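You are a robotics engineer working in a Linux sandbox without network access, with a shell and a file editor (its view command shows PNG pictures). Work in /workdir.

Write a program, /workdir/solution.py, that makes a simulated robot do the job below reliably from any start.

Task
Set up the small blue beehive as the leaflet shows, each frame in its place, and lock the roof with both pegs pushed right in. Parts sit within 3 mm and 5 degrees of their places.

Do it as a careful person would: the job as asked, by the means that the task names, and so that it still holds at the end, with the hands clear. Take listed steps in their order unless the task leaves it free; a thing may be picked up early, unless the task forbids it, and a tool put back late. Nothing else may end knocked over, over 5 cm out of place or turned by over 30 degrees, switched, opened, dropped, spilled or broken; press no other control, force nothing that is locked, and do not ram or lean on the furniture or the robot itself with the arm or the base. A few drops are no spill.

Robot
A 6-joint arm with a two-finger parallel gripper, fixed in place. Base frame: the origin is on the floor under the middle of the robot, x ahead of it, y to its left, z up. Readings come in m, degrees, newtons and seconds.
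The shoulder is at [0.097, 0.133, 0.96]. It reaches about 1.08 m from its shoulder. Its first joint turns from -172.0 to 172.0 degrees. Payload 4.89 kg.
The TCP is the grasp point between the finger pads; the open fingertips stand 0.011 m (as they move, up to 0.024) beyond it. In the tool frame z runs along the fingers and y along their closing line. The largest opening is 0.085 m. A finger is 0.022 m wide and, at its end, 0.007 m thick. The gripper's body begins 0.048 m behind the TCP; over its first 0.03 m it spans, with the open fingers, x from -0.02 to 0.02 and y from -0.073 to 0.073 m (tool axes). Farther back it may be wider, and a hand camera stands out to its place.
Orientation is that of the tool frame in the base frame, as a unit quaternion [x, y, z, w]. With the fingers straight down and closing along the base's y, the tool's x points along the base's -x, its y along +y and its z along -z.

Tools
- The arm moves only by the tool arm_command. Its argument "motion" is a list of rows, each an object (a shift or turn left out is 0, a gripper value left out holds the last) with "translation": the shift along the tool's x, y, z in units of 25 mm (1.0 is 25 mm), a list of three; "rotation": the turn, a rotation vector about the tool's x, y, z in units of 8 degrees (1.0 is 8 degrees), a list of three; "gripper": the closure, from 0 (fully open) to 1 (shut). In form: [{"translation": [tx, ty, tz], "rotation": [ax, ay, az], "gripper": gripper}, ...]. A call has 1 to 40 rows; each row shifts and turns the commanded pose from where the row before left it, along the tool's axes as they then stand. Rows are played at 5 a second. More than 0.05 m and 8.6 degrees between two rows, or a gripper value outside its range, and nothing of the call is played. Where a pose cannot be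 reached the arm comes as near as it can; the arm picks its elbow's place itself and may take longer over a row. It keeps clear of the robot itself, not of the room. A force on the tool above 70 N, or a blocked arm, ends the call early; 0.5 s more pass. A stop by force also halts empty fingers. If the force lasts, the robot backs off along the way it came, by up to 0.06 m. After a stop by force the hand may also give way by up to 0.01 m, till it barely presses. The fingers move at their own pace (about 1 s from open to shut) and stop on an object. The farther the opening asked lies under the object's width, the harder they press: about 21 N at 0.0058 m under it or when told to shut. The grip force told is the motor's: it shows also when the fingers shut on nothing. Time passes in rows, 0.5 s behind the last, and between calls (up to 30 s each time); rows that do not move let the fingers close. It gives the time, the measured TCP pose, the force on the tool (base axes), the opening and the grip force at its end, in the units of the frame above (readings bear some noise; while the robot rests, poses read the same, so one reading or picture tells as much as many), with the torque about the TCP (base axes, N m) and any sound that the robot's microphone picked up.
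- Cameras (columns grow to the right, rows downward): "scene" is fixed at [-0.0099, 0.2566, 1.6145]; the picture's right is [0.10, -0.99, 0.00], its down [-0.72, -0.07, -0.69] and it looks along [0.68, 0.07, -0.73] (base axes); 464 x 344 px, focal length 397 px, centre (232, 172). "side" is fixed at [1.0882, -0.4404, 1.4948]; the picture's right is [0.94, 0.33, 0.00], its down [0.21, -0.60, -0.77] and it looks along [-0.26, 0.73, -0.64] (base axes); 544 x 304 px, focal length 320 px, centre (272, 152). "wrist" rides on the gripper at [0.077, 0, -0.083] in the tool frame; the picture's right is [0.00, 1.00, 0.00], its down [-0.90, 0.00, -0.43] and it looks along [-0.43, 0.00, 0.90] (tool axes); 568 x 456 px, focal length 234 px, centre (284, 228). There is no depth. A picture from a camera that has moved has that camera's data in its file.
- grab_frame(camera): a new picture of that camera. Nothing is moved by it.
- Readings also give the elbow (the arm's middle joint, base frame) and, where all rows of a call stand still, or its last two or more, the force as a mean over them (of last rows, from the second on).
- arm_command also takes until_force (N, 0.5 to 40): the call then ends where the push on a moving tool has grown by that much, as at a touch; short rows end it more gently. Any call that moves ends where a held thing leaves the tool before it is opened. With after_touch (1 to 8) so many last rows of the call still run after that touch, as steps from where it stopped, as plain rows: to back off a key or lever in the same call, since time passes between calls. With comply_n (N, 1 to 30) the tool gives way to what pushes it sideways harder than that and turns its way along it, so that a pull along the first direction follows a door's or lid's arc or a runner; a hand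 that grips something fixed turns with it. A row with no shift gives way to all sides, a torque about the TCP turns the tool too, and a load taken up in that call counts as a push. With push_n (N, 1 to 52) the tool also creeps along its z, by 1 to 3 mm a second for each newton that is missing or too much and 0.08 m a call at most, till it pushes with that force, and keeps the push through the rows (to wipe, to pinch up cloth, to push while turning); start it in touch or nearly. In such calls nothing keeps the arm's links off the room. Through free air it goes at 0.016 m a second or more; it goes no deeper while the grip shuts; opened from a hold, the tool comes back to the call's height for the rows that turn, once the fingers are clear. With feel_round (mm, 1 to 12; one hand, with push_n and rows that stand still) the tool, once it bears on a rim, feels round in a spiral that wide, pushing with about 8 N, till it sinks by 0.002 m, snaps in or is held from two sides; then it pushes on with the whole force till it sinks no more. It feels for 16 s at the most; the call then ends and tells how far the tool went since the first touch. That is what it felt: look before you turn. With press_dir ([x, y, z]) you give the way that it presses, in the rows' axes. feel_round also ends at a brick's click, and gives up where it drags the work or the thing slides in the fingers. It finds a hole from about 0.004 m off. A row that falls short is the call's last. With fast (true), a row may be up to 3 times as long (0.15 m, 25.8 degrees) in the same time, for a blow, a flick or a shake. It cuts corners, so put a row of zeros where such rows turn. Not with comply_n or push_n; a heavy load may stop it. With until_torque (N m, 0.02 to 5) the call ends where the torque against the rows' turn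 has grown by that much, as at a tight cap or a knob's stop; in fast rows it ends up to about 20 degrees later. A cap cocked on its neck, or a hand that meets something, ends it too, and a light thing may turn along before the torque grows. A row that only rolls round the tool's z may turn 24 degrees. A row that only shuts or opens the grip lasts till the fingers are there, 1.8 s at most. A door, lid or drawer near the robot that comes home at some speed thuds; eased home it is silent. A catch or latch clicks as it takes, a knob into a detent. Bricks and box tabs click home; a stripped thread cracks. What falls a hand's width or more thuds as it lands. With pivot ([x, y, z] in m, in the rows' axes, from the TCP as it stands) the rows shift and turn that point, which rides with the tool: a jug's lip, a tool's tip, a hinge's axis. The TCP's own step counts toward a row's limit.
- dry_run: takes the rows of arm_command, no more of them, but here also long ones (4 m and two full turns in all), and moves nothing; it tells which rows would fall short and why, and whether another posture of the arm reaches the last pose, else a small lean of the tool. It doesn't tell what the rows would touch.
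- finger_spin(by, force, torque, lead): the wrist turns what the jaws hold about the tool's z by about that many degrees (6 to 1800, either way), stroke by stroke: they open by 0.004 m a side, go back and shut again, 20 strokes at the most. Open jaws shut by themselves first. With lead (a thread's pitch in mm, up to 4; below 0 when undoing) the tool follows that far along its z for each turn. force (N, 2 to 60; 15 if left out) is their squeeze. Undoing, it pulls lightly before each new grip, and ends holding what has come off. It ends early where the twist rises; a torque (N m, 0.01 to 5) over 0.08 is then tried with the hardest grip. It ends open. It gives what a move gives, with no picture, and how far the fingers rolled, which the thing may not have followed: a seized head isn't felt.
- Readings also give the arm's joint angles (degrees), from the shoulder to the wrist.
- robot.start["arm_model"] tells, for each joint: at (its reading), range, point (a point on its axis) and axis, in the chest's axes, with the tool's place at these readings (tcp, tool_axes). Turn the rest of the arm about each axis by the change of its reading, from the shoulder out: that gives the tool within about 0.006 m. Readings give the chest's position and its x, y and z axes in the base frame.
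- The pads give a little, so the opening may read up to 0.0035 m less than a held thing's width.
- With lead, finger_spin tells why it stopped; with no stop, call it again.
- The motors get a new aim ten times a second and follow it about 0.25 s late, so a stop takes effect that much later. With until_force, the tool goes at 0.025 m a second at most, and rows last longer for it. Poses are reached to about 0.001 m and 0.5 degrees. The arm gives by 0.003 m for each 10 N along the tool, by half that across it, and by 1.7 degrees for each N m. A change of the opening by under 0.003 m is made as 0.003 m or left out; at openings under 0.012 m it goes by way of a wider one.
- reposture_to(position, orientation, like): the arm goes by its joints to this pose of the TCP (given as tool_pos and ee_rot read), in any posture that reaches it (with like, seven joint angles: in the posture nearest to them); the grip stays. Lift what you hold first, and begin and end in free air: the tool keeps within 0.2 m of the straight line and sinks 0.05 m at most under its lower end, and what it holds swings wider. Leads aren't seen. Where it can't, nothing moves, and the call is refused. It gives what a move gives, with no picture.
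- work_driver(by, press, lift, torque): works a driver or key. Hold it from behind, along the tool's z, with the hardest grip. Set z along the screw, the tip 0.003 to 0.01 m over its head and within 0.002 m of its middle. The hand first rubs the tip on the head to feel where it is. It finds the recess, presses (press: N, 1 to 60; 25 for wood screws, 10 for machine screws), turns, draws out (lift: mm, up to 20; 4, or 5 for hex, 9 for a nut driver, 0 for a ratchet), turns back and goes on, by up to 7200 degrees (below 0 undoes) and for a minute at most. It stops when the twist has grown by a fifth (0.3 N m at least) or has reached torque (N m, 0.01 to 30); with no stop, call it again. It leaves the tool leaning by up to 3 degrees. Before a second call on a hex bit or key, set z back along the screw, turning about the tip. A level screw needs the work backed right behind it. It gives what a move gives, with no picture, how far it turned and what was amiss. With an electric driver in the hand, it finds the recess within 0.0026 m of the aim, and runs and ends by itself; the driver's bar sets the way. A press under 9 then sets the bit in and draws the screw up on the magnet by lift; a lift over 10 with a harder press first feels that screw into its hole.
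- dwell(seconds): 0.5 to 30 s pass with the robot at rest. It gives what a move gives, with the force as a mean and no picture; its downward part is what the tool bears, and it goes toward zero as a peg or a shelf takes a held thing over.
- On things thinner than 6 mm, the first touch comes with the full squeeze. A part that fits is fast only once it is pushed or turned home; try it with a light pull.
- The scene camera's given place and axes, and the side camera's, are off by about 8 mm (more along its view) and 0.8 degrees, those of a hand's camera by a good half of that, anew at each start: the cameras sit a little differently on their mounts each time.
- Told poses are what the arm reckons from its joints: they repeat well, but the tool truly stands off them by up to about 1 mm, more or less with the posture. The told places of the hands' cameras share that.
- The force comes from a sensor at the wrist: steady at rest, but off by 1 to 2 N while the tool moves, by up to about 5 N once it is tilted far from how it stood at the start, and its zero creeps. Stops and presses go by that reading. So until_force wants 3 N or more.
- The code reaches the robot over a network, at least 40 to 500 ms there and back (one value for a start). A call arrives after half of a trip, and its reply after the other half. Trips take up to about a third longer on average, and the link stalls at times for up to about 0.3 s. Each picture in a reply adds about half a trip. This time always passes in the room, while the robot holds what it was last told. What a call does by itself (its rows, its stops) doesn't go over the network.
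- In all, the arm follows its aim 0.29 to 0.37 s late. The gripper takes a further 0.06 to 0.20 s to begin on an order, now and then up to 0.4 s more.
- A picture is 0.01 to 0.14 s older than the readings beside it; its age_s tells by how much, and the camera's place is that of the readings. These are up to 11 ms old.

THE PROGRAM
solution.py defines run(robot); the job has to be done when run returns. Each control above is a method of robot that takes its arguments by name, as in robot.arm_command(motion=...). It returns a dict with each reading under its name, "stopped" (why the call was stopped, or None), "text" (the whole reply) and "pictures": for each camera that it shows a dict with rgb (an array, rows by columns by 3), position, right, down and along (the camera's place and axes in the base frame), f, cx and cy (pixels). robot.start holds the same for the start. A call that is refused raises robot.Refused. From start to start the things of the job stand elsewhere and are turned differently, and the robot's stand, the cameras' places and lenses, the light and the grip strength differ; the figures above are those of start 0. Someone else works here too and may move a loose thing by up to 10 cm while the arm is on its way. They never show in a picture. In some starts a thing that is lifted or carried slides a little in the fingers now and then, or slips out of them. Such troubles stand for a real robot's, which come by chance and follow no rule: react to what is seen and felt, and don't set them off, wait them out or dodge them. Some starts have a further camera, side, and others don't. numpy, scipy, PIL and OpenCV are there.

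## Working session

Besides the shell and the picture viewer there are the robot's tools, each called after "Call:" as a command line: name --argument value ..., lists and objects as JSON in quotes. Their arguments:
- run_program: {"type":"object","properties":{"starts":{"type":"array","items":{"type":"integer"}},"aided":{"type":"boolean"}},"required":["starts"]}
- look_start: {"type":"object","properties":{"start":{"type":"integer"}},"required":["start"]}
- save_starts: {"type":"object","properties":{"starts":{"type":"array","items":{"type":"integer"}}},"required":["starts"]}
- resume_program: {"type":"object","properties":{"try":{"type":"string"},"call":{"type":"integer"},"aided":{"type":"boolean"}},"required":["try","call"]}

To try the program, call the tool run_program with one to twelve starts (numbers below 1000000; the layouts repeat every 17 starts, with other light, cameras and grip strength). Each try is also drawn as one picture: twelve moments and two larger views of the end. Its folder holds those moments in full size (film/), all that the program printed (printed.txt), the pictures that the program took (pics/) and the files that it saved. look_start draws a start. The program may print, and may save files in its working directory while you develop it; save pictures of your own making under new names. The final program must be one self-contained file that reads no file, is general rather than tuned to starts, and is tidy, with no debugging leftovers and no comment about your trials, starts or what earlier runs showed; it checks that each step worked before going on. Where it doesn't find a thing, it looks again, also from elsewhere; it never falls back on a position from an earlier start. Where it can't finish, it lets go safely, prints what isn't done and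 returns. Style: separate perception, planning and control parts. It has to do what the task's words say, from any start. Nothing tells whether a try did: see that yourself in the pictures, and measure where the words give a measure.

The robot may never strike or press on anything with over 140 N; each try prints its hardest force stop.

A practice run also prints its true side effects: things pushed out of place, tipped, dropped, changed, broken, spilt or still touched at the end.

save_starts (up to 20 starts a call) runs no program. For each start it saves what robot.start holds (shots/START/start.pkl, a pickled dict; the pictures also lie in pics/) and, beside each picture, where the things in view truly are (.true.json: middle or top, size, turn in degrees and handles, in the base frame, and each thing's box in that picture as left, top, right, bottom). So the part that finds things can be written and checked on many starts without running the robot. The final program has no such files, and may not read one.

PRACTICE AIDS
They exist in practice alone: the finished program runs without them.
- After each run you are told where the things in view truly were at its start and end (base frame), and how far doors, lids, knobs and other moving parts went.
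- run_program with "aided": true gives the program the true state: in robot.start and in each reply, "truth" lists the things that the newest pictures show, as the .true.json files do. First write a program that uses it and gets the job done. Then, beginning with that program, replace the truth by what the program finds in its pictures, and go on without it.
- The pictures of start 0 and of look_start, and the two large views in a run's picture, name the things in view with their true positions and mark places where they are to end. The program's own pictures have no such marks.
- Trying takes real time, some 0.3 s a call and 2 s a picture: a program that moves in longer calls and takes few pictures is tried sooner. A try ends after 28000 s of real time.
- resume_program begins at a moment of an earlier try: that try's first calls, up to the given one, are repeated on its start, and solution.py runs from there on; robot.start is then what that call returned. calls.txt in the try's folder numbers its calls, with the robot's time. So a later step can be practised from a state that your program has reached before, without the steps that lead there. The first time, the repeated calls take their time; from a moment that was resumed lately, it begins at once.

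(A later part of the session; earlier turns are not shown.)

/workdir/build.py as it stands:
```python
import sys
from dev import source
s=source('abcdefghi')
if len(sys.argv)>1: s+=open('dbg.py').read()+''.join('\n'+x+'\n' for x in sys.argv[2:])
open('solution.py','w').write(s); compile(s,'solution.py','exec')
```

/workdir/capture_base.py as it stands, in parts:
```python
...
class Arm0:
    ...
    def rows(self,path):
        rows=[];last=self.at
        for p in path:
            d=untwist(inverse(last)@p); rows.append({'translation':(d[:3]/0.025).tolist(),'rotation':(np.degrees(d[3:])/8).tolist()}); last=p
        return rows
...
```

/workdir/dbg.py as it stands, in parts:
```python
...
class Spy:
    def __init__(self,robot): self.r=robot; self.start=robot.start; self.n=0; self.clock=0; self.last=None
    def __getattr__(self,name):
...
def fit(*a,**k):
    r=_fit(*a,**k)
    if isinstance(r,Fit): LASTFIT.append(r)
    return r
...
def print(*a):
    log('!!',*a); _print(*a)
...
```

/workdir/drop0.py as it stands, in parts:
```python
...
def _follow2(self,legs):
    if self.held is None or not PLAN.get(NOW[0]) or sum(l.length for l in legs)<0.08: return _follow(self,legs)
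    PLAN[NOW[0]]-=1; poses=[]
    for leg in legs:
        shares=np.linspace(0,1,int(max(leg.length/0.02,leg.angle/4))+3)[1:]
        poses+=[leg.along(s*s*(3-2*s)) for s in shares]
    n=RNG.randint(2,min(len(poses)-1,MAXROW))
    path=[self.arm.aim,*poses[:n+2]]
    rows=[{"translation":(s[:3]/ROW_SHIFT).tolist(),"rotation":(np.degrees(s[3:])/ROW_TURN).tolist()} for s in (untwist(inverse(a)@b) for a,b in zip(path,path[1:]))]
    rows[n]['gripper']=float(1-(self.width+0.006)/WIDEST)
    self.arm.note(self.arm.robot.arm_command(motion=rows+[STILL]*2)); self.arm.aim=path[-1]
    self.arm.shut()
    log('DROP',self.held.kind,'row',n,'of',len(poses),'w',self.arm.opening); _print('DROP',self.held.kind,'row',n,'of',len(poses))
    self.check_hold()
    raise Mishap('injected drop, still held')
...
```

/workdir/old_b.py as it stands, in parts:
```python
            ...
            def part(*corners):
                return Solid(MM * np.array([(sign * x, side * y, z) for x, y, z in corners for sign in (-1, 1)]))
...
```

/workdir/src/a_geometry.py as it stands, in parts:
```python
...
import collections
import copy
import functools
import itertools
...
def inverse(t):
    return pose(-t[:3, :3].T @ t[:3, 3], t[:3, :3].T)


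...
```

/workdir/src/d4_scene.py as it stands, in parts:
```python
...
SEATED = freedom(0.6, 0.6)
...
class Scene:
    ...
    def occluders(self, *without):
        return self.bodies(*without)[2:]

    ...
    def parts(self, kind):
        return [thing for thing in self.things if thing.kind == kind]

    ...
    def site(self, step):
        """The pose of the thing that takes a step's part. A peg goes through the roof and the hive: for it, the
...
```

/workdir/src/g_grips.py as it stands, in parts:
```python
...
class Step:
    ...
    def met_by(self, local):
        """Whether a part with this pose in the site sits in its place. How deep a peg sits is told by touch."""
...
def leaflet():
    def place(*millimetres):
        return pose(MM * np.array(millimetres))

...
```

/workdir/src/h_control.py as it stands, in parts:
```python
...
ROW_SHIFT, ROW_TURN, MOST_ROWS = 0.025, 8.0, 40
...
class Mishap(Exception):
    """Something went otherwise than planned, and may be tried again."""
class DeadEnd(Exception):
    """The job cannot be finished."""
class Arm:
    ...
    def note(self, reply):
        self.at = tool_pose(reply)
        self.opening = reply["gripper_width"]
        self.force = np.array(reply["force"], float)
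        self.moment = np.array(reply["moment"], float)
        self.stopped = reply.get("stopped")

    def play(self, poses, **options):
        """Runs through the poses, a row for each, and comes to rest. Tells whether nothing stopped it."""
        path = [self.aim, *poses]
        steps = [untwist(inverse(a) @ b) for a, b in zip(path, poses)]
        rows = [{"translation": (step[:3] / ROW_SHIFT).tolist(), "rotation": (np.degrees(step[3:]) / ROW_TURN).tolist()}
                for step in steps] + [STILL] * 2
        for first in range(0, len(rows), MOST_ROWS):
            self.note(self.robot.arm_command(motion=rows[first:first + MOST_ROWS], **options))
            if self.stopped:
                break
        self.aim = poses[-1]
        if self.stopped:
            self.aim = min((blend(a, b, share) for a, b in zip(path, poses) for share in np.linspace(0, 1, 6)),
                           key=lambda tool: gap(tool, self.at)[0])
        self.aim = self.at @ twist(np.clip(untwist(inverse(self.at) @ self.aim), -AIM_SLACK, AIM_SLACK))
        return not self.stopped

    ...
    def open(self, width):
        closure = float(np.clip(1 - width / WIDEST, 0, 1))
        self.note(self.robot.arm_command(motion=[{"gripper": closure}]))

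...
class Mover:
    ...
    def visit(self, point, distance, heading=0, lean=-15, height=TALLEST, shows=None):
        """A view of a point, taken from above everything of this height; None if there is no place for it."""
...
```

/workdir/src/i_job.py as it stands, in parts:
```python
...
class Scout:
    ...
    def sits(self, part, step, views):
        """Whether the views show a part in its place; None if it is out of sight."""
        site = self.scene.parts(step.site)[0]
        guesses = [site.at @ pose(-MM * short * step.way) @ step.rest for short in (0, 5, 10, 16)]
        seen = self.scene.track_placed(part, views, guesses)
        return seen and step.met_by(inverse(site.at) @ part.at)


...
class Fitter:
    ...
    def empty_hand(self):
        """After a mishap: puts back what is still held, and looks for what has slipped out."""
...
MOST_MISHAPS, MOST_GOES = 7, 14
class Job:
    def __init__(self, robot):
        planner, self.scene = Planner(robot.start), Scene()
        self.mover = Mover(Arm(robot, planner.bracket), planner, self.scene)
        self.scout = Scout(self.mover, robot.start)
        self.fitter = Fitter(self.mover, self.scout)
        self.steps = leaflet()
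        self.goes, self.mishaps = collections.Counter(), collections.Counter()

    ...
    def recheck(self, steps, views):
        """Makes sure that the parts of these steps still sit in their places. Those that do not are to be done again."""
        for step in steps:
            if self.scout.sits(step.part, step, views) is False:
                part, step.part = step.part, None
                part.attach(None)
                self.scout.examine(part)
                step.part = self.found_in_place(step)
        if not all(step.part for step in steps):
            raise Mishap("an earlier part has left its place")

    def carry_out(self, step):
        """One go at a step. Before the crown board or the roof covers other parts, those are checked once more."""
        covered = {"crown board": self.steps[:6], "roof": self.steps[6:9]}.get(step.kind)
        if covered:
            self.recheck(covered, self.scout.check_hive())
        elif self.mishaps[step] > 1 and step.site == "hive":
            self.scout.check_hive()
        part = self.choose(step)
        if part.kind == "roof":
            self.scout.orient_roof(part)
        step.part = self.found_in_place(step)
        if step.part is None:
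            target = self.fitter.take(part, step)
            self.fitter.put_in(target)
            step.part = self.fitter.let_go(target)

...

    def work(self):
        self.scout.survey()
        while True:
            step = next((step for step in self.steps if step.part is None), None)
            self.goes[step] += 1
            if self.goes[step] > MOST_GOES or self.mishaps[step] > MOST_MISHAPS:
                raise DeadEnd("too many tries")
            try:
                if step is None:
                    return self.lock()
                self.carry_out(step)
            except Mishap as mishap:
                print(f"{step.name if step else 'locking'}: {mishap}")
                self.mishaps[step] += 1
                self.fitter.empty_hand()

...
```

```bash
cd /workdir && grep -n "class Fit" -A22 src/c_vision.py && python - <<'E'
s=open('src/i_job.py').read()
s=s.replace('''        return seen and step.met_by(inverse(site.at) @ part.at)
''','''        return seen and bool(step.met_by(inverse(site.at) @ part.at))

    def displaced(self, step, views):
        """Whether the views show clearly that a step's part no longer sits in its place."""
        seated = fit(step.part.shape, views, step.part.at, SEATED, bodies=self.scene.occluders(step.part))
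        return seated.count >= 60 and seated.support < 0.6 and self.sits(step.part, step, views) is False
''')
s=s.replace("if self.scout.sits(step.part, step, views) is False:","if self.scout.displaced(step, views):")
s=s.replace("if not all(step.part for step in steps):","if any(step.part is None for step in steps):")
s=s.replace('''"""Makes sure that the parts of these steps still sit in their places. Those that do not are to be done again."""''','''"""Makes sure that the parts of these steps still sit in their places; else they are to be done again."""''')
s=s.replace("elif self.mishaps[step] > 1 and","elif self.mishaps[step.name] > 1 and")
s=s.replace('''        self.steps = leaflet()
''','''        self.steps, self.locked = leaflet(), False
''')
a=s.index('    def work(self):')
s=s[:a].rstrip()+'''
        self.locked = True

    def next_task(self):
        """The name of what is to be done next, and the call that has a go at it."""
        if not self.scene.parts("board"):
            return "taking stock", self.scout.survey
        for step in self.steps:
            if step.part is None:
                return step.name, functools.partial(self.carry_out, step)
        return "pegs pushed right in", self.lock

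    def work(self):
        while not self.locked:
            name, task = self.next_task()
            self.goes[name] += 1
            if self.goes[name] > MOST_GOES or self.mishaps[name] > MOST_MISHAPS:
                raise DeadEnd(f"too many tries at: {name}")
            try:
                self.fitter.empty_hand()
                task()
            except Mishap as mishap:
                print(f"{name}: {mishap}")
                self.mishaps[name] += 1

    def run(self):
        try:
            self.work()
            print("the hive is set up and locked")
        except DeadEnd as trouble:
            undone = [step.name for step in self.steps if step.part is None]
            print(f"gave up ({trouble}); not done: {', '.join([*undone, 'pegs pushed right in'])}")
        with contextlib.suppress(Mishap):
            self.fitter.empty_hand()
            if self.scene.hive is not None:
                self.mover.visit(self.scene.hive.middle, 0.4, lean=10)


def run(robot):
    Job(robot).run()
'''
open('src/i_job.py','w').write(s)
s=open('src/a_geometry.py').read()
s=s.replace("import copy\n","import contextlib\nimport copy\n")
open('src/a_geometry.py','w').write(s)
s=open('src/h_control.py').read()
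s=s.replace('''    def play(self, poses''','''    def command(self, rows, **options):
        try:
            self.note(self.robot.arm_command(motion=rows, **options))
        except self.robot.Refused as refusal:
            self.aim = self.at
            raise Mishap(f"a move was refused: {refusal}") from None

    def play(self, poses''')
s=s.replace("self.note(self.robot.arm_command(motion=rows[first:first + MOST_ROWS], **options))","self.command(rows[first:first + MOST_ROWS], **options)")
s=s.replace('''self.note(self.robot.arm_command(motion=[{"gripper": closure}]))''','''self.command([{"gripper": closure}])''')
open('src/h_control.py','w').write(s)
s=open('dbg.py').read()
s=s.replace("self.start=robot.start; self.n=0","self.start=robot.start; self.Refused=robot.Refused; self.n=0")
open('dbg.py','w').write(s)
s=open('drop0.py').read()
s=s.replace("self.arm.aim=path[-1]","self.arm.aim=self.arm.at")
open('drop0.py','w').write(s)
E
```

```text
182:class Fit:
183-    """A fitted pose. Support is the share of the edge points in view that found their edge."""
184-
185-    def __init__(self, at, support, count, spread):
186-        self.at, self.support, self.count, self.spread = at, support, count, spread
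187-        self.evidence = (support - 0.5) * count
188-
189-    def good(self, support=0.5, count=20):
190-        return self.support >= support and self.count >= count
191-
192-
193-def fit(shape, views, at, free=STANDING, reaches=(4, 3, 2, 1.5, 1.5), bodies=(), frame=None, mount=None):
194-    """Moves the shape until its edges lie on those in the views.
195-
196-    `free` tells how far it may move in the axes of `frame` (if not given, a level frame at its middle).
197-    If `mount` is given, a correction of the hand camera's told place, that is fitted too, and both are returned.
198-    """
199-    frame = pose(apply(at, shape.middle)) if frame is None else frame
200-    in_frame, moved = inverse(frame) @ at, np.eye(4)
201-    size = 6 if mount is None else 12 + 6 * len(views)
202-    spreads = free if mount is None else np.concatenate([free, MOUNT_FREEDOM] + [POSTURE_FREEDOM] * len(views))
203-    postures = np.zeros((len(views), 6))
204-    result = Fit(at, 0.0, 0, free)
```

```bash
cd /workdir && sed -i 's/return self.support >= support and self.count >= count/return bool(self.support >= support and self.count >= count)/' src/c_vision.py && OMP_NUM_THREADS=1 timeout 570 python g1.py 2>&1 | cut -c1-260; python build.py d "DROPSTEPS=range(12); NDROPS=3; MAXROW=24" "$(cat drop0.py)"
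```

```text
 0 | gat 0.1 | hon 3.0 | hon 0.0 | wax 0.6 | wax 0.6 | fee 3.0 | cro 0.0 | cor 0.0 | que 0.5 >-87,z0.1 w30 3.7 | roo 0.6 | peg 0.1 | peg 1.7 4.6s
 1 | gat 0.1 | hon 3.0 | hon 0.0 | wax 0.6 | wax 0.6 | fee 3.0 | cro 0.0 | cor 0.0 | que 0.4 >-27,z0.1 w30 3.8 | roo 1.4 | peg 0.7 >61,z1.0 w16 0.1 | peg 0.8 9.8s
 2 | gat 0.1 | hon 3.0 | hon 0.0 | wax 0.6 | wax 0.6 | fee 3.0 | cro 0.0 | cor 0.0 | que 0.0 | roo 0.9 | peg 0.7 >61,z1.0 w16 0.1 | peg 0.3 3.1s
 3 | gat 0.1 | hon 3.0 | hon 0.0 | wax 0.6 | wax 0.6 | fee 3.0 | cro 0.0 | cor 0.0 | que 0.0 | roo 0.1 | peg 0.7 | peg 0.1 0.8s
 4 | gat 0.1 | hon 3.0 | hon 0.0 | wax 0.6 | wax 0.6 | fee 3.0 | cro 0.0 | cor 0.0 | que 0.6 | roo 1.1 | peg 0.7 >61,z1.0 w16 0.1 | peg 1.1 3.8s
 5 | gat 0.1 | hon 3.0 | hon 0.0 | wax 0.6 | wax 0.6 | fee 3.0 | cro 1.1 | cor 0.0 | que 0.0 | roo 1.5 | peg 2.0 >61,z1.0 w16 0.1 | peg 0.1 2.4s
 6 | gat 0.1 | hon 3.0 | hon 0.0 | wax 0.6 | wax 0.6 | fee 3.0 | cro 1.0 | cor 0.0 | que 0.0 | roo 0.4 | peg 0.7 >60,z1.0 w16 0.1 | peg 0.1 3.2s
 7 | gat 0.1 | hon 3.0 | hon 0.0 | wax 0.6 | wax 0.6 | fee 3.0 | cro 0.0 | cor 0.0 | que 0.0 | roo 0.2 | peg 0.1 | peg 0.1 0.8s
 8 | gat 0.1 | hon 3.0 | hon 0.0 | wax 0.6 | wax 0.6 | fee 3.0 | cro 0.0 | cor 0.0 | que 0.0 | roo 0.1 | peg 0.1 | peg 1.1 0.9s
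 9 | gat 0.1 | hon 3.0 | hon 0.0 | wax 0.6 | wax 0.6 | fee 3.0 | cro 0.0 | cor 0.0 | que 0.1 | roo 1.5 | peg 2.7 | peg 0.7 >61,z1.0 w16 0.1 3.5s
10 | gat 0.1 | hon 3.0 | hon 0.0 | wax 0.6 | wax 0.6 | fee 3.0 | cro 0.0 | cor 0.0 | que 0.0 | roo 0.1 | peg 0.6 | peg 0.7 >61,z1.0 w16 0.2 3.1s
11 | gat 0.1 | hon 3.0 | hon 0.0 | wax 0.6 | wax 0.6 | fee 3.0 | cro 1.5 | cor 0.0 | que 0.8 >0,z1.0 w30 0.0 | roo 1.4 | peg 0.2 | peg 0.1 6.4s
12 | gat 0.1 | hon 3.0 | hon 0.0 | wax 0.6 | wax 0.6 | fee 3.0 | cro 0.0 | cor 0.0 | que 0.0 | roo 0.1 | peg 0.7 | peg 0.1 0.8s
13 | gat 0.1 | hon 3.0 | hon 0.0 | wax 0.6 | wax 0.6 | fee 3.0 | cro 0.7 | cor 0.0 | que 0.0 | roo 0.3 | peg 0.1 | peg 0.1 0.9s
14 | gat 0.1 | hon 3.0 | hon 0.0 | wax 0.6 | wax 0.6 | fee 3.0 | cro 0.0 | cor 0.0 | que 0.1 | roo 0.8 | peg 0.1 | peg 0.1 0.8s
15 | gat 0.1 | hon 3.0 | hon 0.0 | wax 0.6 | wax 0.6 | fee 3.0 | cro 0.0 | cor 0.0 | que 0.0 | roo 0.9 | peg 2.7 | peg 0.2 1.0s
16 | gat 0.1 | hon 3.0 | hon 0.0 | wax 0.6 | wax 0.6 | fee 3.0 | cro 0.0 | cor 0.0 | que 0.0 | roo 5.3 | peg 0.7 >60,z1.0 w16 0.1 | peg 0.1 3.3s
```

Call:
run_program --starts '[51,52,53,54,55,56,57,58,59,60,61,62]' --aided true

```text
start 51: the program ran to its end; ended at 591 s after 267 calls; force stops 0; side effects: hv cage is still touched; picture: runs/020_start51/film.png
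truly, at the start (base frame, m): red-marked honey frame middle [0.501, 0.623, 0.806], turned -45.0 degrees; pale wax frame middle [0.599, 0.525, 0.806], turned -45.0 degrees; pale wax frame middle [0.469, 0.655, 0.806], turned -45.0 degrees; red-marked honey frame middle [0.566, 0.558, 0.806], turned -45.0 degrees; frame feeder middle [0.534, 0.59, 0.806], turned -45.0 degrees; entrance gate middle [0.819, 0.065, 0.778], turned -45.0 degrees; crown board middle [0.414, 0.463, 0.766], turned -45.0 degrees; queen cage middle [1.015, 0.016, 0.747], turned 150.0 degrees; cork bung middle [0.79, 0.028, 0.763], turned 105.0 degrees; hive roof middle [0.914, 0.248, 0.811], turned 51.0 degrees; roof peg middle [0.62, 0.25, 0.76], turned -121.0 degrees; roof peg middle [0.651, 0.18, 0.76], turned 79.0 degrees; hive body middle [0.695, 0.363, 0.81], turned -45.0 degrees; hive board middle [0.668, 0.336, 0.791], turned -45.0 degrees
truly, at the end (base frame, m): red-marked honey frame middle [0.732, 0.349, 0.819], turned -45.0 degrees; pale wax frame middle [0.682, 0.401, 0.819], turned -45.0 degrees; pale wax frame middle [0.707, 0.375, 0.819], turned -45.0 degrees; red-marked honey frame middle [0.655, 0.426, 0.819], turned -45.0 degrees; frame feeder middle [0.758, 0.324, 0.819], turned -45.0 degrees; entrance gate middle [0.657, 0.324, 0.79], turned -45.0 degrees; crown board middle [0.708, 0.374, 0.877], turned -45.0 degrees; queen cage middle [0.548, 0.3, 0.783], turned 138.0 degrees; cork bung middle [0.759, 0.323, 0.876], turned 112.0 degrees; hive roof middle [0.914, 0.248, 0.811], turned 51.0 degrees; roof peg middle [0.62, 0.25, 0.76], turned -121.0 degrees; roof peg middle [0.651, 0.18, 0.76], turned 79.0 degrees; hive board middle [0.668, 0.336, 0.791], turned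 -45.0 degrees; hive body middle [0.695, 0.363, 0.81], turned -45.0 degrees
DROP gate row 16 of 25
gate in its guides: the gate slipped out
DROP crown board row 24 of 25
crown board on the hive: the crown board slipped out
ask()
    ~~~~^^
  File "solution.py", line 2658, in g
    r=f(self,*a,**k)
  File "solution.py", line 2658, in g
    r=f(self,*a,**k)
  File "solution.py", line 2586, in carry_out
    self.fitter.put_in(target)
    ~~~~~~~~~~~~~~~~~~^^^^^^^^
  File "solution.py", line 2446, in put_in
    self.line_up(step, stop)
    ~~~~~~~~~~~~^^^^^^^^^^^^
  File "solution.py", line 2410, in line_up
    self.gripped = self.scene.track_held(self.mover.held, view, self.gripped, self.wedged)
                   ~~~~~~~~~~~~~~~~~~~~~^^^^^^^^^^^^^^^^^^^^^^^^^^^^^^^^^^^^^^^^^^^^^^^^^^
  File "solution.py", line 2658, in g
    r=f(self,*a,**k)
  File "solution.py", line 1418, in track_held
    for enough, least, free, grid in WEDGES * wedged + SLIDES + TWISTS * (thing.kind == "crown board"):
                                     ~~~~~~~^~~~~~~~
TypeError: can't multiply sequence by non-int of type 'numpy.bool'

real 941s cpu 45s

start 52: the program ran to its end; ended at 199 s after 72 calls; force stops 0; side effects: hv gate is still touched; picture: runs/020_start52/film.png
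truly, at the start (base frame, m): red-marked honey frame middle [0.466, 0.729, 0.806], turned -45.0 degrees; pale wax frame middle [0.563, 0.632, 0.806], turned -45.0 degrees; pale wax frame middle [0.433, 0.762, 0.806], turned -45.0 degrees; red-marked honey frame middle [0.531, 0.664, 0.806], turned -45.0 degrees; frame feeder middle [0.498, 0.697, 0.806], turned -45.0 degrees; entrance gate middle [0.783, 0.171, 0.778], turned -45.0 degrees; crown board middle [0.303, 0.634, 0.766], turned -22.0 degrees; queen cage middle [0.899, 0.033, 0.747], turned 137.0 degrees; cork bung middle [0.74, 0.149, 0.763], turned -44.0 degrees; hive roof middle [0.923, 0.272, 0.811], turned 132.0 degrees; roof peg middle [0.628, 0.305, 0.76], turned 86.0 degrees; roof peg middle [0.745, 0.286, 0.76], turned 48.0 degrees; hive board middle [0.633, 0.442, 0.791], turned -45.0 degrees; hive body middle [0.66, 0.469, 0.81], turned -45.0 degrees
truly, at the end (base frame, m): red-marked honey frame middle [0.466, 0.729, 0.806], turned -45.0 degrees; pale wax frame middle [0.563, 0.632, 0.806], turned -45.0 degrees; pale wax frame middle [0.433, 0.762, 0.806], turned -45.0 degrees; red-marked honey frame middle [0.531, 0.664, 0.806], turned -45.0 degrees; frame feeder middle [0.498, 0.697, 0.806], turned -45.0 degrees; entrance gate middle [0.556, 0.364, 0.781], turned -45.0 degrees; crown board middle [0.303, 0.634, 0.766], turned -22.0 degrees; queen cage middle [0.899, 0.033, 0.747], turned 137.0 degrees; cork bung middle [0.74, 0.149, 0.763], turned -44.0 degrees; hive roof middle [0.923, 0.272, 0.811], turned 132.0 degrees; roof peg middle [0.628, 0.305, 0.76], turned 86.0 degrees; roof peg middle [0.745, 0.286, 0.76], turned 48.0 degrees; hive board middle [0.633, 0.442, 0.791],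 turned -45.0 degrees; hive body middle [0.66, 0.469, 0.81], turned -45.0 degrees; model board middle [0.698, 0.631, 0.563], turned -45.0 degrees
DROP gate row 17 of 20
gate in its guides: the gate slipped out
ask()
    ~~~~^^
  File "solution.py", line 2658, in g
    r=f(self,*a,**k)
  File "solution.py", line 2658, in g
    r=f(self,*a,**k)
  File "solution.py", line 2586, in carry_out
    self.fitter.put_in(target)
    ~~~~~~~~~~~~~~~~~~^^^^^^^^
  File "solution.py", line 2446, in put_in
    self.line_up(step, stop)
    ~~~~~~~~~~~~^^^^^^^^^^^^
  File "solution.py", line 2410, in line_up
    self.gripped = self.scene.track_held(self.mover.held, view, self.gripped, self.wedged)
                   ~~~~~~~~~~~~~~~~~~~~~^^^^^^^^^^^^^^^^^^^^^^^^^^^^^^^^^^^^^^^^^^^^^^^^^^
  File "solution.py", line 2658, in g
    r=f(self,*a,**k)
  File "solution.py", line 1418, in track_held
    for enough, least, free, grid in WEDGES * wedged + SLIDES + TWISTS * (thing.kind == "crown board"):
                                     ~~~~~~~^~~~~~~~
TypeError: can't multiply sequence by non-int of type 'numpy.bool'

real 318s cpu 33s

start 53: the program ran to its end; ended at 891 s after 379 calls; force stops 0; side effects: hv peg0 is still touched; picture: runs/020_start53/film.png
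truly, at the start (base frame, m): red-marked honey frame middle [0.501, 0.623, 0.806], turned -45.0 degrees; pale wax frame middle [0.599, 0.525, 0.806], turned -45.0 degrees; pale wax frame middle [0.469, 0.655, 0.806], turned -45.0 degrees; red-marked honey frame middle [0.566, 0.558, 0.806], turned -45.0 degrees; frame feeder middle [0.534, 0.59, 0.806], turned -45.0 degrees; entrance gate middle [0.819, 0.065, 0.778], turned -45.0 degrees; crown board middle [0.328, 0.506, 0.766], turned -44.0 degrees; queen cage middle [0.909, 0.039, 0.779], turned -35.0 degrees; cork bung middle [0.774, 0.107, 0.763], turned 136.0 degrees; hive roof middle [0.911, 0.254, 0.811], turned -143.0 degrees; roof peg middle [0.628, 0.173, 0.76], turned 93.0 degrees; roof peg middle [0.739, 0.143, 0.76], turned 3.0 degrees; hive body middle [0.695, 0.363, 0.81], turned -45.0 degrees; hive board middle [0.668, 0.336, 0.791], turned -45.0 degrees
truly, at the end (base frame, m): red-marked honey frame middle [0.733, 0.349, 0.819], turned -45.0 degrees; pale wax frame middle [0.682, 0.4, 0.819], turned -45.0 degrees; pale wax frame middle [0.708, 0.375, 0.819], turned -45.0 degrees; red-marked honey frame middle [0.657, 0.426, 0.819], turned -45.0 degrees; frame feeder middle [0.758, 0.323, 0.819], turned -45.0 degrees; entrance gate middle [0.657, 0.323, 0.79], turned -45.0 degrees; crown board middle [0.708, 0.376, 0.877], turned -45.0 degrees; queen cage middle [0.695, 0.388, 0.861], turned -45.0 degrees; cork bung middle [0.759, 0.326, 0.876], turned -171.0 degrees; hive roof middle [0.709, 0.374, 0.886], turned -45.0 degrees; roof peg middle [0.633, 0.215, 0.784], turned -90.0 degrees; roof peg middle [0.739, 0.143, 0.76], turned 3.0 degrees; hive board middle [0.668, 0.336, 0.791],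 turned -45.0 degrees; hive body middle [0.695, 0.363, 0.81], turned -45.0 degrees
DROP feeder row 6 of 29
feeder in slot 5: the feeder slipped out
DROP crown board row 4 of 29
crown board on the hive: the crown board slipped out
DROP roof row 2 of 37
roof on the hive: the roof slipped out
ask()
    ~~~~^^
  File "solution.py", line 2658, in g
    r=f(self,*a,**k)
  File "solution.py", line 2658, in g
    r=f(self,*a,**k)
  File "solution.py", line 2586, in carry_out
    self.fitter.put_in(target)
    ~~~~~~~~~~~~~~~~~~^^^^^^^^
  File "solution.py", line 2446, in put_in
    self.line_up(step, stop)
    ~~~~~~~~~~~~^^^^^^^^^^^^
  File "solution.py", line 2410, in line_up
    self.gripped = self.scene.track_held(self.mover.held, view, self.gripped, self.wedged)
                   ~~~~~~~~~~~~~~~~~~~~~^^^^^^^^^^^^^^^^^^^^^^^^^^^^^^^^^^^^^^^^^^^^^^^^^^
  File "solution.py", line 2658, in g
    r=f(self,*a,**k)
  File "solution.py", line 1418, in track_held
    for enough, least, free, grid in WEDGES * wedged + SLIDES + TWISTS * (thing.kind == "crown board"):
                                     ~~~~~~~^~~~~~~~
TypeError: can't multiply sequence by non-int of type 'numpy.bool'

real 1515s cpu 56s

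start 54: the program ran to its end; ended at 1247 s after 456 calls; force stops 0; side effects: none; picture: runs/020_start54/film.png
truly, at the start (base frame, m): red-marked honey frame middle [0.36, 0.552, 0.806], turned -45.0 degrees; pale wax frame middle [0.457, 0.455, 0.806], turned -45.0 degrees; pale wax frame middle [0.327, 0.585, 0.806], turned -45.0 degrees; red-marked honey frame middle [0.425, 0.487, 0.806], turned -45.0 degrees; frame feeder middle [0.392, 0.52, 0.806], turned -45.0 degrees; entrance gate middle [0.677, -0.006, 0.778], turned -45.0 degrees; crown board middle [0.272, 0.392, 0.766], turned -45.0 degrees; queen cage middle [0.692, -0.125, 0.779], turned -104.0 degrees; cork bung middle [0.584, 0.01, 0.763], turned 77.0 degrees; hive roof middle [0.842, 0.156, 0.811], turned 88.0 degrees; roof peg middle [0.535, 0.142, 0.76], turned 29.0 degrees; roof peg middle [0.579, 0.063, 0.76], turned -45.0 degrees
truly, at the end (base frame, m): red-marked honey frame middle [0.592, 0.278, 0.819], turned -45.0 degrees; pale wax frame middle [0.54, 0.329, 0.819], turned -45.0 degrees; pale wax frame middle [0.566, 0.304, 0.819], turned -45.0 degrees; red-marked honey frame middle [0.515, 0.356, 0.819], turned -45.0 degrees; frame feeder middle [0.617, 0.254, 0.819], turned -45.0 degrees; entrance gate middle [0.516, 0.253, 0.79], turned -45.0 degrees; crown board middle [0.567, 0.304, 0.877], turned -45.0 degrees; queen cage middle [0.554, 0.317, 0.861], turned -45.0 degrees; cork bung middle [0.618, 0.253, 0.876], turned 123.0 degrees; hive roof middle [0.567, 0.305, 0.886], turned -45.0 degrees; roof peg middle [0.474, 0.289, 0.837], turned -45.0 degrees; roof peg middle [0.551, 0.212, 0.837], turned -45.0 degrees; hive body middle [0.554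, 0.292, 0.81], turned -45.0 degrees; hive board middle [0.527, 0.265, 0.791], turned -45.0 degrees
DROP honey frame row 11 of 20
honey frame in slot 1: the honey frame slipped out
honey frame in slot 1: the feeder is not where it was
DROP honey frame row 14 of 30
honey frame in slot 4: the honey frame slipped out
crown board on the hive: the crown board is not where it was
DROP crown board row 4 of 28
crown board on the hive: the crown board slipped out
the hive is set up and locked
real 1825s cpu 78s

start 55: the program ran to its end; ended at 772 s after 344 calls; force stops 0; side effects: hv cage is still touched; picture: runs/020_start55/film.png
truly, at the start (base frame, m): red-marked honey frame middle [0.537, 0.658, 0.806], turned -45.0 degrees; pale wax frame middle [0.634, 0.561, 0.806], turned -45.0 degrees; pale wax frame middle [0.504, 0.691, 0.806], turned -45.0 degrees; red-marked honey frame middle [0.602, 0.593, 0.806], turned -45.0 degrees; frame feeder middle [0.569, 0.626, 0.806], turned -45.0 degrees; entrance gate middle [0.854, 0.1, 0.778], turned -45.0 degrees; crown board middle [0.449, 0.499, 0.766], turned -45.0 degrees; queen cage middle [0.957, 0.038, 0.779], turned -25.0 degrees; cork bung middle [0.851, 0.153, 0.763], turned 138.0 degrees; hive roof middle [0.957, 0.275, 0.811], turned 52.0 degrees; roof peg middle [0.611, 0.222, 0.76], turned 126.0 degrees; roof peg middle [0.691, 0.206, 0.76], turned 57.0 degrees
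truly, at the end (base frame, m): red-marked honey frame middle [0.768, 0.384, 0.819], turned -45.0 degrees; pale wax frame middle [0.717, 0.436, 0.819], turned -45.0 degrees; pale wax frame middle [0.743, 0.41, 0.819], turned -45.0 degrees; red-marked honey frame middle [0.69, 0.461, 0.819], turned -45.0 degrees; frame feeder middle [0.794, 0.36, 0.819], turned -45.0 degrees; entrance gate middle [0.692, 0.359, 0.79], turned -45.0 degrees; crown board middle [0.744, 0.41, 0.877], turned -45.0 degrees; queen cage middle [0.669, 0.251, 0.801], turned -90.0 degrees; cork bung middle [0.795, 0.359, 0.876], turned 117.0 degrees; hive roof middle [0.957, 0.275, 0.811], turned 52.0 degrees; roof peg middle [0.611, 0.222, 0.76], turned 126.0 degrees; roof peg middle [0.691, 0.206, 0.76], turned 57.0 degrees; hive board middle [0.704, 0.371, 0.791], turned -45.0 degrees; hive body middle [0.731, 0.399, 0.81], turned -45.0 degrees
feeder in slot 5: the feeder slipped out
DROP crown board row 14 of 25
crown board on the hive: the crown board slipped out
DROP queen cage row 24 of 33
queen cage in the slot: the queen cage slipped out
ask()
    ~~~~^^
  File "solution.py", line 2658, in g
    r=f(self,*a,**k)
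  File "solution.py", line 2658, in g
    r=f(self,*a,**k)
  File "solution.py", line 2586, in carry_out
    self.fitter.put_in(target)
    ~~~~~~~~~~~~~~~~~~^^^^^^^^
  File "solution.py", line 2446, in put_in
    self.line_up(step, stop)
    ~~~~~~~~~~~~^^^^^^^^^^^^
  File "solution.py", line 2410, in line_up
    self.gripped = self.scene.track_held(self.mover.held, view, self.gripped, self.wedged)
                   ~~~~~~~~~~~~~~~~~~~~~^^^^^^^^^^^^^^^^^^^^^^^^^^^^^^^^^^^^^^^^^^^^^^^^^^
  File "solution.py", line 2658, in g
    r=f(self,*a,**k)
  File "solution.py", line 1418, in track_held
    for enough, least, free, grid in WEDGES * wedged + SLIDES + TWISTS * (thing.kind == "crown board"):
                                     ~~~~~~~^~~~~~~~
TypeError: can't multiply sequence by non-int of type 'numpy.bool'

real 1264s cpu 57s

start 56: the program ran to its end; ended at 767 s after 245 calls; force stops 0; side effects: hv frame2 is still touched; picture: runs/020_start56/film.png
truly, at the start (base frame, m): red-marked honey frame middle [0.501, 0.623, 0.806], turned -45.0 degrees; pale wax frame middle [0.599, 0.525, 0.806], turned -45.0 degrees; pale wax frame middle [0.469, 0.655, 0.806], turned -45.0 degrees; red-marked honey frame middle [0.566, 0.558, 0.806], turned -45.0 degrees; frame feeder middle [0.534, 0.59, 0.806], turned -45.0 degrees; entrance gate middle [0.819, 0.065, 0.778], turned -45.0 degrees; crown board middle [0.416, 0.433, 0.766], turned 134.0 degrees; queen cage middle [0.796, -0.023, 0.779], turned -109.0 degrees; cork bung middle [0.856, 0.109, 0.763], turned -146.0 degrees; hive roof middle [0.942, 0.25, 0.811], turned -51.0 degrees; roof peg middle [0.681, 0.221, 0.76], turned -140.0 degrees; roof peg middle [0.764, 0.145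, 0.76], turned -129.0 degrees
truly, at the end (base frame, m): red-marked honey frame middle [0.733, 0.35, 0.819], turned -45.0 degrees; pale wax frame middle [0.682, 0.4, 0.819], turned -45.0 degrees; pale wax frame middle [0.59, 0.257, 0.841], turned -180.0 degrees; red-marked honey frame middle [0.656, 0.425, 0.819], turned -45.0 degrees; frame feeder middle [0.534, 0.59, 0.806], turned -45.0 degrees; entrance gate middle [0.657, 0.324, 0.79], turned -44.0 degrees; crown board middle [0.416, 0.433, 0.766], turned 134.0 degrees; queen cage middle [0.796, -0.023, 0.779], turned -109.0 degrees; cork bung middle [0.856, 0.109, 0.763], turned -146.0 degrees; hive roof middle [0.942, 0.25, 0.811], turned -51.0 degrees; roof peg middle [0.681, 0.221, 0.76], turned -140.0 degrees; roof peg middle [0.764, 0.145, 0.76], turned -130.0 degrees; hive board middle [0.668, 0.336, 0.791], turned -45.0 degrees; hive body middle [0.695, 0.363, 0.81], turned -45.0 degrees
honey frame in slot 4: the honey frame slipped out
DROP wax frame row 21 of 30
wax frame in slot 3: the wax frame slipped out
ask()
    ~~~~^^
  File "solution.py", line 2658, in g
    r=f(self,*a,**k)
  File "solution.py", line 2658, in g
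    r=f(self,*a,**k)
  File "solution.py", line 2586, in carry_out
    self.fitter.put_in(target)
    ~~~~~~~~~~~~~~~~~~^^^^^^^^
  File "solution.py", line 2446, in put_in
    self.line_up(step, stop)
    ~~~~~~~~~~~~^^^^^^^^^^^^
  File "solution.py", line 2410, in line_up
    self.gripped = self.scene.track_held(self.mover.held, view, self.gripped, self.wedged)
                   ~~~~~~~~~~~~~~~~~~~~~^^^^^^^^^^^^^^^^^^^^^^^^^^^^^^^^^^^^^^^^^^^^^^^^^^
  File "solution.py", line 2658, in g
    r=f(self,*a,**k)
  File "solution.py", line 1418, in track_held
    for enough, least, free, grid in WEDGES * wedged + SLIDES + TWISTS * (thing.kind == "crown board"):
                                     ~~~~~~~^~~~~~~~
TypeError: can't multiply sequence by non-int of type 'numpy.bool'

real 1061s cpu 71s

start 57: the program ran to its end; ended at 210 s after 76 calls; force stops 0; side effects: hv gate is still touched; picture: runs/020_start57/film.png
truly, at the start (base frame, m): red-marked honey frame middle [0.431, 0.552, 0.806], turned -45.0 degrees; pale wax frame middle [0.528, 0.455, 0.806], turned -45.0 degrees; pale wax frame middle [0.398, 0.585, 0.806], turned -45.0 degrees; red-marked honey frame middle [0.496, 0.487, 0.806], turned -45.0 degrees; frame feeder middle [0.463, 0.52, 0.806], turned -45.0 degrees; entrance gate middle [0.748, -0.006, 0.778], turned -45.0 degrees; crown board middle [0.301, 0.385, 0.766], turned 135.0 degrees; queen cage middle [0.851, -0.053, 0.779], turned 77.0 degrees; cork bung middle [0.686, -0.045, 0.763], turned 93.0 degrees; hive roof middle [0.906, 0.135, 0.811], turned -168.0 degrees; roof peg middle [0.566, 0.08, 0.76], turned 94.0 degrees; roof peg middle [0.617, 0.029, 0.76], turned -122.0 degrees; hive body middle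 [0.625, 0.293, 0.81], turned -45.0 degrees; hive board middle [0.597, 0.265, 0.791], turned -45.0 degrees
truly, at the end (base frame, m): red-marked honey frame middle [0.431, 0.552, 0.806], turned -45.0 degrees; pale wax frame middle [0.528, 0.455, 0.806], turned -45.0 degrees; pale wax frame middle [0.398, 0.585, 0.806], turned -45.0 degrees; red-marked honey frame middle [0.496, 0.487, 0.806], turned -45.0 degrees; frame feeder middle [0.463, 0.52, 0.806], turned -45.0 degrees; entrance gate middle [0.562, 0.145, 0.781], turned 135.0 degrees; crown board middle [0.301, 0.385, 0.766], turned 135.0 degrees; queen cage middle [0.851, -0.053, 0.779], turned 77.0 degrees; cork bung middle [0.686, -0.045, 0.763], turned 93.0 degrees; hive roof middle [0.906, 0.135, 0.811], turned -168.0 degrees; roof peg middle [0.566, 0.08, 0.76], turned 94.0 degrees; roof peg middle [0.617, 0.029, 0.76], turned -122.0 degrees; hive board middle [0.597, 0.265, 0.791], turned -45.0 degrees; hive body middle [0.625, 0.293, 0.81], turned -45.0 degrees
DROP gate row 14 of 25
gate in its guides: the gate slipped out
ask()
    ~~~~^^
  File "solution.py", line 2658, in g
    r=f(self,*a,**k)
  File "solution.py", line 2658, in g
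    r=f(self,*a,**k)
  File "solution.py", line 2586, in carry_out
    self.fitter.put_in(target)
    ~~~~~~~~~~~~~~~~~~^^^^^^^^
  File "solution.py", line 2446, in put_in
    self.line_up(step, stop)
    ~~~~~~~~~~~~^^^^^^^^^^^^
  File "solution.py", line 2410, in line_up
    self.gripped = self.scene.track_held(self.mover.held, view, self.gripped, self.wedged)
                   ~~~~~~~~~~~~~~~~~~~~~^^^^^^^^^^^^^^^^^^^^^^^^^^^^^^^^^^^^^^^^^^^^^^^^^^
  File "solution.py", line 2658, in g
    r=f(self,*a,**k)
  File "solution.py", line 1418, in track_held
    for enough, least, free, grid in WEDGES * wedged + SLIDES + TWISTS * (thing.kind == "crown board"):
                                     ~~~~~~~^~~~~~~~
TypeError: can't multiply sequence by non-int of type 'numpy.bool'

real 354s cpu 35s

start 58: the program ran to its end; ended at 471 s after 202 calls; force stops 0; side effects: hv frame2 is still touched; picture: runs/020_start58/film.png
truly, at the start (base frame, m): red-marked honey frame middle [0.36, 0.694, 0.806], turned -45.0 degrees; pale wax frame middle [0.457, 0.596, 0.806], turned -45.0 degrees; pale wax frame middle [0.327, 0.726, 0.806], turned -45.0 degrees; red-marked honey frame middle [0.425, 0.629, 0.806], turned -45.0 degrees; frame feeder middle [0.392, 0.661, 0.806], turned -45.0 degrees; entrance gate middle [0.677, 0.136, 0.778], turned -45.0 degrees; crown board middle [0.189, 0.609, 0.766], turned -40.0 degrees; queen cage middle [0.655, 0.052, 0.779], turned 104.0 degrees; cork bung middle [0.622, 0.12, 0.763], turned 146.0 degrees; hive roof middle [0.852, 0.302, 0.811], turned 148.0 degrees; roof peg middle [0.547, 0.236, 0.76], turned -45.0 degrees; roof peg middle [0.595, 0.225, 0.76], turned -87.0 degrees; hive body middle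 [0.554, 0.434, 0.81], turned -45.0 degrees; hive board middle [0.527, 0.407, 0.791], turned -45.0 degrees
truly, at the end (base frame, m): red-marked honey frame middle [0.591, 0.421, 0.819], turned -45.0 degrees; pale wax frame middle [0.541, 0.471, 0.819], turned -45.0 degrees; pale wax frame middle [0.364, 0.414, 0.841], turned 135.0 degrees; red-marked honey frame middle [0.514, 0.497, 0.819], turned -46.0 degrees; frame feeder middle [0.392, 0.661, 0.806], turned -45.0 degrees; entrance gate middle [0.515, 0.394, 0.79], turned -45.0 degrees; crown board middle [0.189, 0.609, 0.766], turned -40.0 degrees; queen cage middle [0.655, 0.052, 0.779], turned 104.0 degrees; cork bung middle [0.622, 0.12, 0.763], turned 146.0 degrees; hive roof middle [0.852, 0.302, 0.811], turned 148.0 degrees; roof peg middle [0.547, 0.236, 0.76], turned -45.0 degrees; roof peg middle [0.595, 0.225, 0.76], turned -87.0 degrees; hive board middle [0.527, 0.407, 0.791], turned -45.0 degrees; hive body middle [0.554, 0.434, 0.81], turned -45.0 degrees
DROP wax frame row 5 of 19
wax frame in slot 2: the wax frame slipped out
DROP wax frame row 23 of 31
wax frame in slot 3: the wax frame slipped out
ask()
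    ~~~~^^
  File "solution.py", line 2658, in g
    r=f(self,*a,**k)
  File "solution.py", line 2658, in g
    r=f(self,*a,**k)
  File "solution.py", line 2586, in carry_out
    self.fitter.put_in(target)
    ~~~~~~~~~~~~~~~~~~^^^^^^^^
  File "solution.py", line 2446, in put_in
    self.line_up(step, stop)
    ~~~~~~~~~~~~^^^^^^^^^^^^
  File "solution.py", line 2410, in line_up
    self.gripped = self.scene.track_held(self.mover.held, view, self.gripped, self.wedged)
                   ~~~~~~~~~~~~~~~~~~~~~^^^^^^^^^^^^^^^^^^^^^^^^^^^^^^^^^^^^^^^^^^^^^^^^^^
  File "solution.py", line 2658, in g
    r=f(self,*a,**k)
  File "solution.py", line 1418, in track_held
    for enough, least, free, grid in WEDGES * wedged + SLIDES + TWISTS * (thing.kind == "crown board"):
                                     ~~~~~~~^~~~~~~~
TypeError: can't multiply sequence by non-int of type 'numpy.bool'

real 674s cpu 48s

start 59: the program ran to its end; ended at 1334 s after 539 calls; force stops 0; side effects: none; picture: runs/020_start59/film.png
truly, at the start (base frame, m): red-marked honey frame middle [0.325, 0.588, 0.806], turned -45.0 degrees; pale wax frame middle [0.422, 0.49, 0.806], turned -45.0 degrees; pale wax frame middle [0.292, 0.62, 0.806], turned -45.0 degrees; red-marked honey frame middle [0.39, 0.523, 0.806], turned -45.0 degrees; frame feeder middle [0.357, 0.555, 0.806], turned -45.0 degrees; entrance gate middle [0.642, 0.03, 0.778], turned -45.0 degrees; crown board middle [0.233, 0.453, 0.766], turned -32.0 degrees; queen cage middle [0.591, 0.143, 0.779], turned 6.0 degrees; cork bung middle [0.58, 0.057, 0.763], turned -45.0 degrees; hive roof middle [0.8, 0.168, 0.811], turned 51.0 degrees; roof peg middle [0.465, 0.139, 0.76], turned -120.0 degrees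; roof peg middle [0.532, 0.068, 0.76], turned 148.0 degrees
truly, at the end (base frame, m): red-marked honey frame middle [0.556, 0.314, 0.819], turned -45.0 degrees; pale wax frame middle [0.506, 0.365, 0.819], turned -44.0 degrees; pale wax frame middle [0.53, 0.34, 0.819], turned -45.0 degrees; red-marked honey frame middle [0.479, 0.39, 0.819], turned -45.0 degrees; frame feeder middle [0.581, 0.289, 0.819], turned -45.0 degrees; entrance gate middle [0.48, 0.289, 0.79], turned -45.0 degrees; crown board middle [0.53, 0.34, 0.877], turned -45.0 degrees; queen cage middle [0.518, 0.352, 0.861], turned -45.0 degrees; cork bung middle [0.582, 0.289, 0.876], turned 14.0 degrees; hive roof middle [0.532, 0.34, 0.886], turned -45.0 degrees; roof peg middle [0.439, 0.324, 0.837], turned -45.0 degrees; roof peg middle [0.516, 0.248, 0.837], turned -45.0 degrees; hive body middle [0.519, 0.328, 0.81], turned -45.0 degrees; hive board middle [0.491, 0.301, 0.791], turned -45.0 degrees
DROP wax frame row 3 of 19
wax frame in slot 2: the wax frame slipped out
wax frame in slot 3: the wax frame slipped out
DROP crown board row 14 of 25
crown board on the hive: the crown board slipped out
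DROP peg row 5 of 20
left peg in: the peg slipped out
the hive is set up and locked
real 2183s cpu 75s

start 60: the program ran to its end; ended at 1171 s after 470 calls; force stops 0; side effects: hv peg1 is still touched; picture: runs/020_start60/film.png
truly, at the start (base frame, m): red-marked honey frame middle [0.501, 0.694, 0.806], turned -45.0 degrees; pale wax frame middle [0.599, 0.596, 0.806], turned -45.0 degrees; pale wax frame middle [0.469, 0.726, 0.806], turned -45.0 degrees; red-marked honey frame middle [0.566, 0.629, 0.806], turned -45.0 degrees; frame feeder middle [0.534, 0.661, 0.806], turned -45.0 degrees; entrance gate middle [0.819, 0.136, 0.778], turned -45.0 degrees; crown board middle [0.414, 0.534, 0.766], turned -45.0 degrees; queen cage middle [0.867, 0.026, 0.779], turned -17.0 degrees; cork bung middle [0.748, 0.132, 0.763], turned -1.0 degrees; hive roof middle [0.991, 0.277, 0.811], turned 8.0 degrees; roof peg middle [0.663, 0.256, 0.76], turned 83.0 degrees; roof peg middle [0.757, 0.259, 0.76], turned 138.0 degrees
truly, at the end (base frame, m): red-marked honey frame middle [0.733, 0.42, 0.819], turned -45.0 degrees; pale wax frame middle [0.682, 0.471, 0.819], turned -45.0 degrees; pale wax frame middle [0.708, 0.446, 0.819], turned -45.0 degrees; red-marked honey frame middle [0.657, 0.496, 0.819], turned -45.0 degrees; frame feeder middle [0.758, 0.394, 0.819], turned -45.0 degrees; entrance gate middle [0.657, 0.395, 0.79], turned -45.0 degrees; crown board middle [0.707, 0.446, 0.877], turned -45.0 degrees; queen cage middle [0.695, 0.459, 0.861], turned -45.0 degrees; cork bung middle [0.758, 0.395, 0.876], turned 42.0 degrees; hive roof middle [0.709, 0.446, 0.886], turned -45.0 degrees; roof peg middle [0.616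, 0.43, 0.837], turned -45.0 degrees; roof peg middle [0.632, 0.286, 0.784], turned -135.0 degrees; hive board middle [0.668, 0.407, 0.791], turned -45.0 degrees; hive body middle [0.695, 0.434, 0.81], turned -45.0 degrees
DROP honey frame row 14 of 20
honey frame in slot 1: the honey frame slipped out
honey frame in slot 1: the honey frame slipped out
honey frame in slot 4: the wax frame is not where it was
honey frame in slot 4: the honey frame slipped out
DROP cork row 3 of 20
cork in the round hole: the cork slipped out
DROP peg row 16 of 34
right peg in: the peg slipped out
right peg in: the fingers met something at the peg
ask()
    ~~~~^^
  File "solution.py", line 2658, in g
    r=f(self,*a,**k)
  File "solution.py", line 2658, in g
    r=f(self,*a,**k)
  File "solution.py", line 2586, in carry_out
    self.fitter.put_in(target)
    ~~~~~~~~~~~~~~~~~~^^^^^^^^
  File "solution.py", line 2446, in put_in
    self.line_up(step, stop)
    ~~~~~~~~~~~~^^^^^^^^^^^^
  File "solution.py", line 2410, in line_up
    self.gripped = self.scene.track_held(self.mover.held, view, self.gripped, self.wedged)
                   ~~~~~~~~~~~~~~~~~~~~~^^^^^^^^^^^^^^^^^^^^^^^^^^^^^^^^^^^^^^^^^^^^^^^^^^
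  File "solution.py", line 2658, in g
    r=f(self,*a,**k)
  File "solution.py", line 1418, in track_held
    for enough, least, free, grid in WEDGES * wedged + SLIDES + TWISTS * (thing.kind == "crown board"):
                                     ~~~~~~~^~~~~~~~
TypeError: can't multiply sequence by non-int of type 'numpy.bool'

real 1710s cpu 77s

start 61: the program ran to its end; ended at 1016 s after 390 calls; force stops 0; side effects: hv peg1 is still touched; picture: runs/020_start61/film.png
truly, at the start (base frame, m): red-marked honey frame middle [0.289, 0.623, 0.806], turned -45.0 degrees; pale wax frame middle [0.387, 0.525, 0.806], turned -45.0 degrees; pale wax frame middle [0.257, 0.655, 0.806], turned -45.0 degrees; red-marked honey frame middle [0.354, 0.558, 0.806], turned -45.0 degrees; frame feeder middle [0.322, 0.59, 0.806], turned -45.0 degrees; entrance gate middle [0.607, 0.065, 0.778], turned -45.0 degrees; crown board middle [0.202, 0.463, 0.766], turned -45.0 degrees; queen cage middle [0.719, 0.015, 0.779], turned -131.0 degrees; cork bung middle [0.617, 0.139, 0.763], turned -95.0 degrees; hive roof middle [0.752, 0.218, 0.811], turned -62.0 degrees; roof peg middle [0.459, 0.2, 0.76], turned -137.0 degrees; roof peg middle [0.552, 0.187, 0.76], turned 144.0 degrees; hive body middle [0.483, 0.363, 0.81], turned -45.0 degrees; hive board middle [0.456, 0.336, 0.791], turned -45.0 degrees
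truly, at the end (base frame, m): red-marked honey frame middle [0.52, 0.35, 0.819], turned -45.0 degrees; pale wax frame middle [0.47, 0.4, 0.819], turned -45.0 degrees; pale wax frame middle [0.496, 0.375, 0.819], turned -45.0 degrees; red-marked honey frame middle [0.444, 0.425, 0.819], turned -45.0 degrees; frame feeder middle [0.546, 0.323, 0.819], turned -45.0 degrees; entrance gate middle [0.445, 0.324, 0.79], turned -45.0 degrees; crown board middle [0.496, 0.374, 0.877], turned -45.0 degrees; queen cage middle [0.483, 0.387, 0.861], turned -45.0 degrees; cork bung middle [0.547, 0.323, 0.876], turned -46.0 degrees; hive roof middle [0.497, 0.376, 0.886], turned -45.0 degrees; roof peg middle [0.404, 0.359, 0.837], turned -45.0 degrees; roof peg middle [0.419, 0.216, 0.784], turned -135.0 degrees; hive board middle [0.456, 0.336, 0.791], turned -45.0 degrees; hive body middle [0.483, 0.363, 0.81], turned -45.0 degrees
DROP honey frame row 15 of 20
honey frame in slot 1: the honey frame slipped out
DROP wax frame row 22 of 31
wax frame in slot 3: the wax frame slipped out
DROP roof row 13 of 29
roof on the hive: the roof slipped out
ask()
    ~~~~^^
  File "solution.py", line 2658, in g
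    r=f(self,*a,**k)
  File "solution.py", line 2658, in g
    r=f(self,*a,**k)
  File "solution.py", line 2586, in carry_out
    self.fitter.put_in(target)
    ~~~~~~~~~~~~~~~~~~^^^^^^^^
  File "solution.py", line 2446, in put_in
    self.line_up(step, stop)
    ~~~~~~~~~~~~^^^^^^^^^^^^
  File "solution.py", line 2410, in line_up
    self.gripped = self.scene.track_held(self.mover.held, view, self.gripped, self.wedged)
                   ~~~~~~~~~~~~~~~~~~~~~^^^^^^^^^^^^^^^^^^^^^^^^^^^^^^^^^^^^^^^^^^^^^^^^^^
  File "solution.py", line 2658, in g
    r=f(self,*a,**k)
  File "solution.py", line 1418, in track_held
    for enough, least, free, grid in WEDGES * wedged + SLIDES + TWISTS * (thing.kind == "crown board"):
                                     ~~~~~~~^~~~~~~~
TypeError: can't multiply sequence by non-int of type 'numpy.bool'

real 1528s cpu 61s

start 62: the program ran to its end; ended at 557 s after 192 calls; force stops 0; side effects: none; picture: runs/020_start62/film.png
truly, at the start (base frame, m): red-marked honey frame middle [0.43, 0.764, 0.806], turned -45.0 degrees; pale wax frame middle [0.528, 0.667, 0.806], turned -45.0 degrees; pale wax frame middle [0.398, 0.797, 0.806], turned -45.0 degrees; red-marked honey frame middle [0.496, 0.699, 0.806], turned -45.0 degrees; frame feeder middle [0.463, 0.732, 0.806], turned -45.0 degrees; entrance gate middle [0.748, 0.207, 0.778], turned -45.0 degrees; crown board middle [0.351, 0.634, 0.766], turned 139.0 degrees; queen cage middle [0.843, 0.059, 0.747], turned 129.0 degrees; cork bung middle [0.718, 0.141, 0.763], turned -148.0 degrees; hive roof middle [0.894, 0.362, 0.811], turned 137.0 degrees; roof peg middle [0.565, 0.332, 0.76], turned 10.0 degrees; roof peg middle [0.722, 0.362, 0.76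], turned -14.0 degrees; hive board middle [0.597, 0.477, 0.791], turned -45.0 degrees; hive body middle [0.625, 0.505, 0.81], turned -45.0 degrees
truly, at the end (base frame, m): red-marked honey frame middle [0.43, 0.765, 0.806], turned -45.0 degrees; pale wax frame middle [0.528, 0.667, 0.806], turned -45.0 degrees; pale wax frame middle [0.398, 0.797, 0.806], turned -45.0 degrees; red-marked honey frame middle [0.585, 0.568, 0.819], turned -45.0 degrees; frame feeder middle [0.451, 0.74, 0.809], turned -51.0 degrees; entrance gate middle [0.586, 0.465, 0.79], turned -44.0 degrees; crown board middle [0.351, 0.634, 0.766], turned 139.0 degrees; queen cage middle [0.843, 0.059, 0.747], turned 129.0 degrees; cork bung middle [0.718, 0.141, 0.763], turned -148.0 degrees; hive roof middle [0.894, 0.362, 0.811], turned 137.0 degrees; roof peg middle [0.565, 0.332, 0.76], turned 10.0 degrees; roof peg middle [0.722, 0.362, 0.76], turned -14.0 degrees; hive body middle [0.625, 0.505, 0.81], turned -45.0 degrees; hive board middle [0.597, 0.477, 0.791], turned -45.0 degrees
DROP honey frame row 11 of 20
honey frame in slot 1: the honey frame slipped out
honey frame in slot 4: the hand cannot get at the honey frame
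honey frame in slot 4: the hand cannot get at the honey frame
honey frame in slot 4: the hand cannot get at the honey frame
honey frame in slot 4: the hand cannot get at the honey frame
honey frame in slot 4: the hand cannot get at the honey frame
honey frame in slot 4: the hand cannot get at the honey frame
honey frame in slot 4: the hand cannot get at the honey frame
honey frame in slot 4: the hand cannot get at the honey frame
gave up (too many tries at: honey frame in slot 4); not done: honey frame in slot 4, wax frame in slot 2, wax frame in slot 3, feeder in slot 5, crown board on the hive, cork in the round hole, queen cage in the slot, roof on the hive, left peg in, right peg in, pegs pushed right in
real 859s cpu 102s
```

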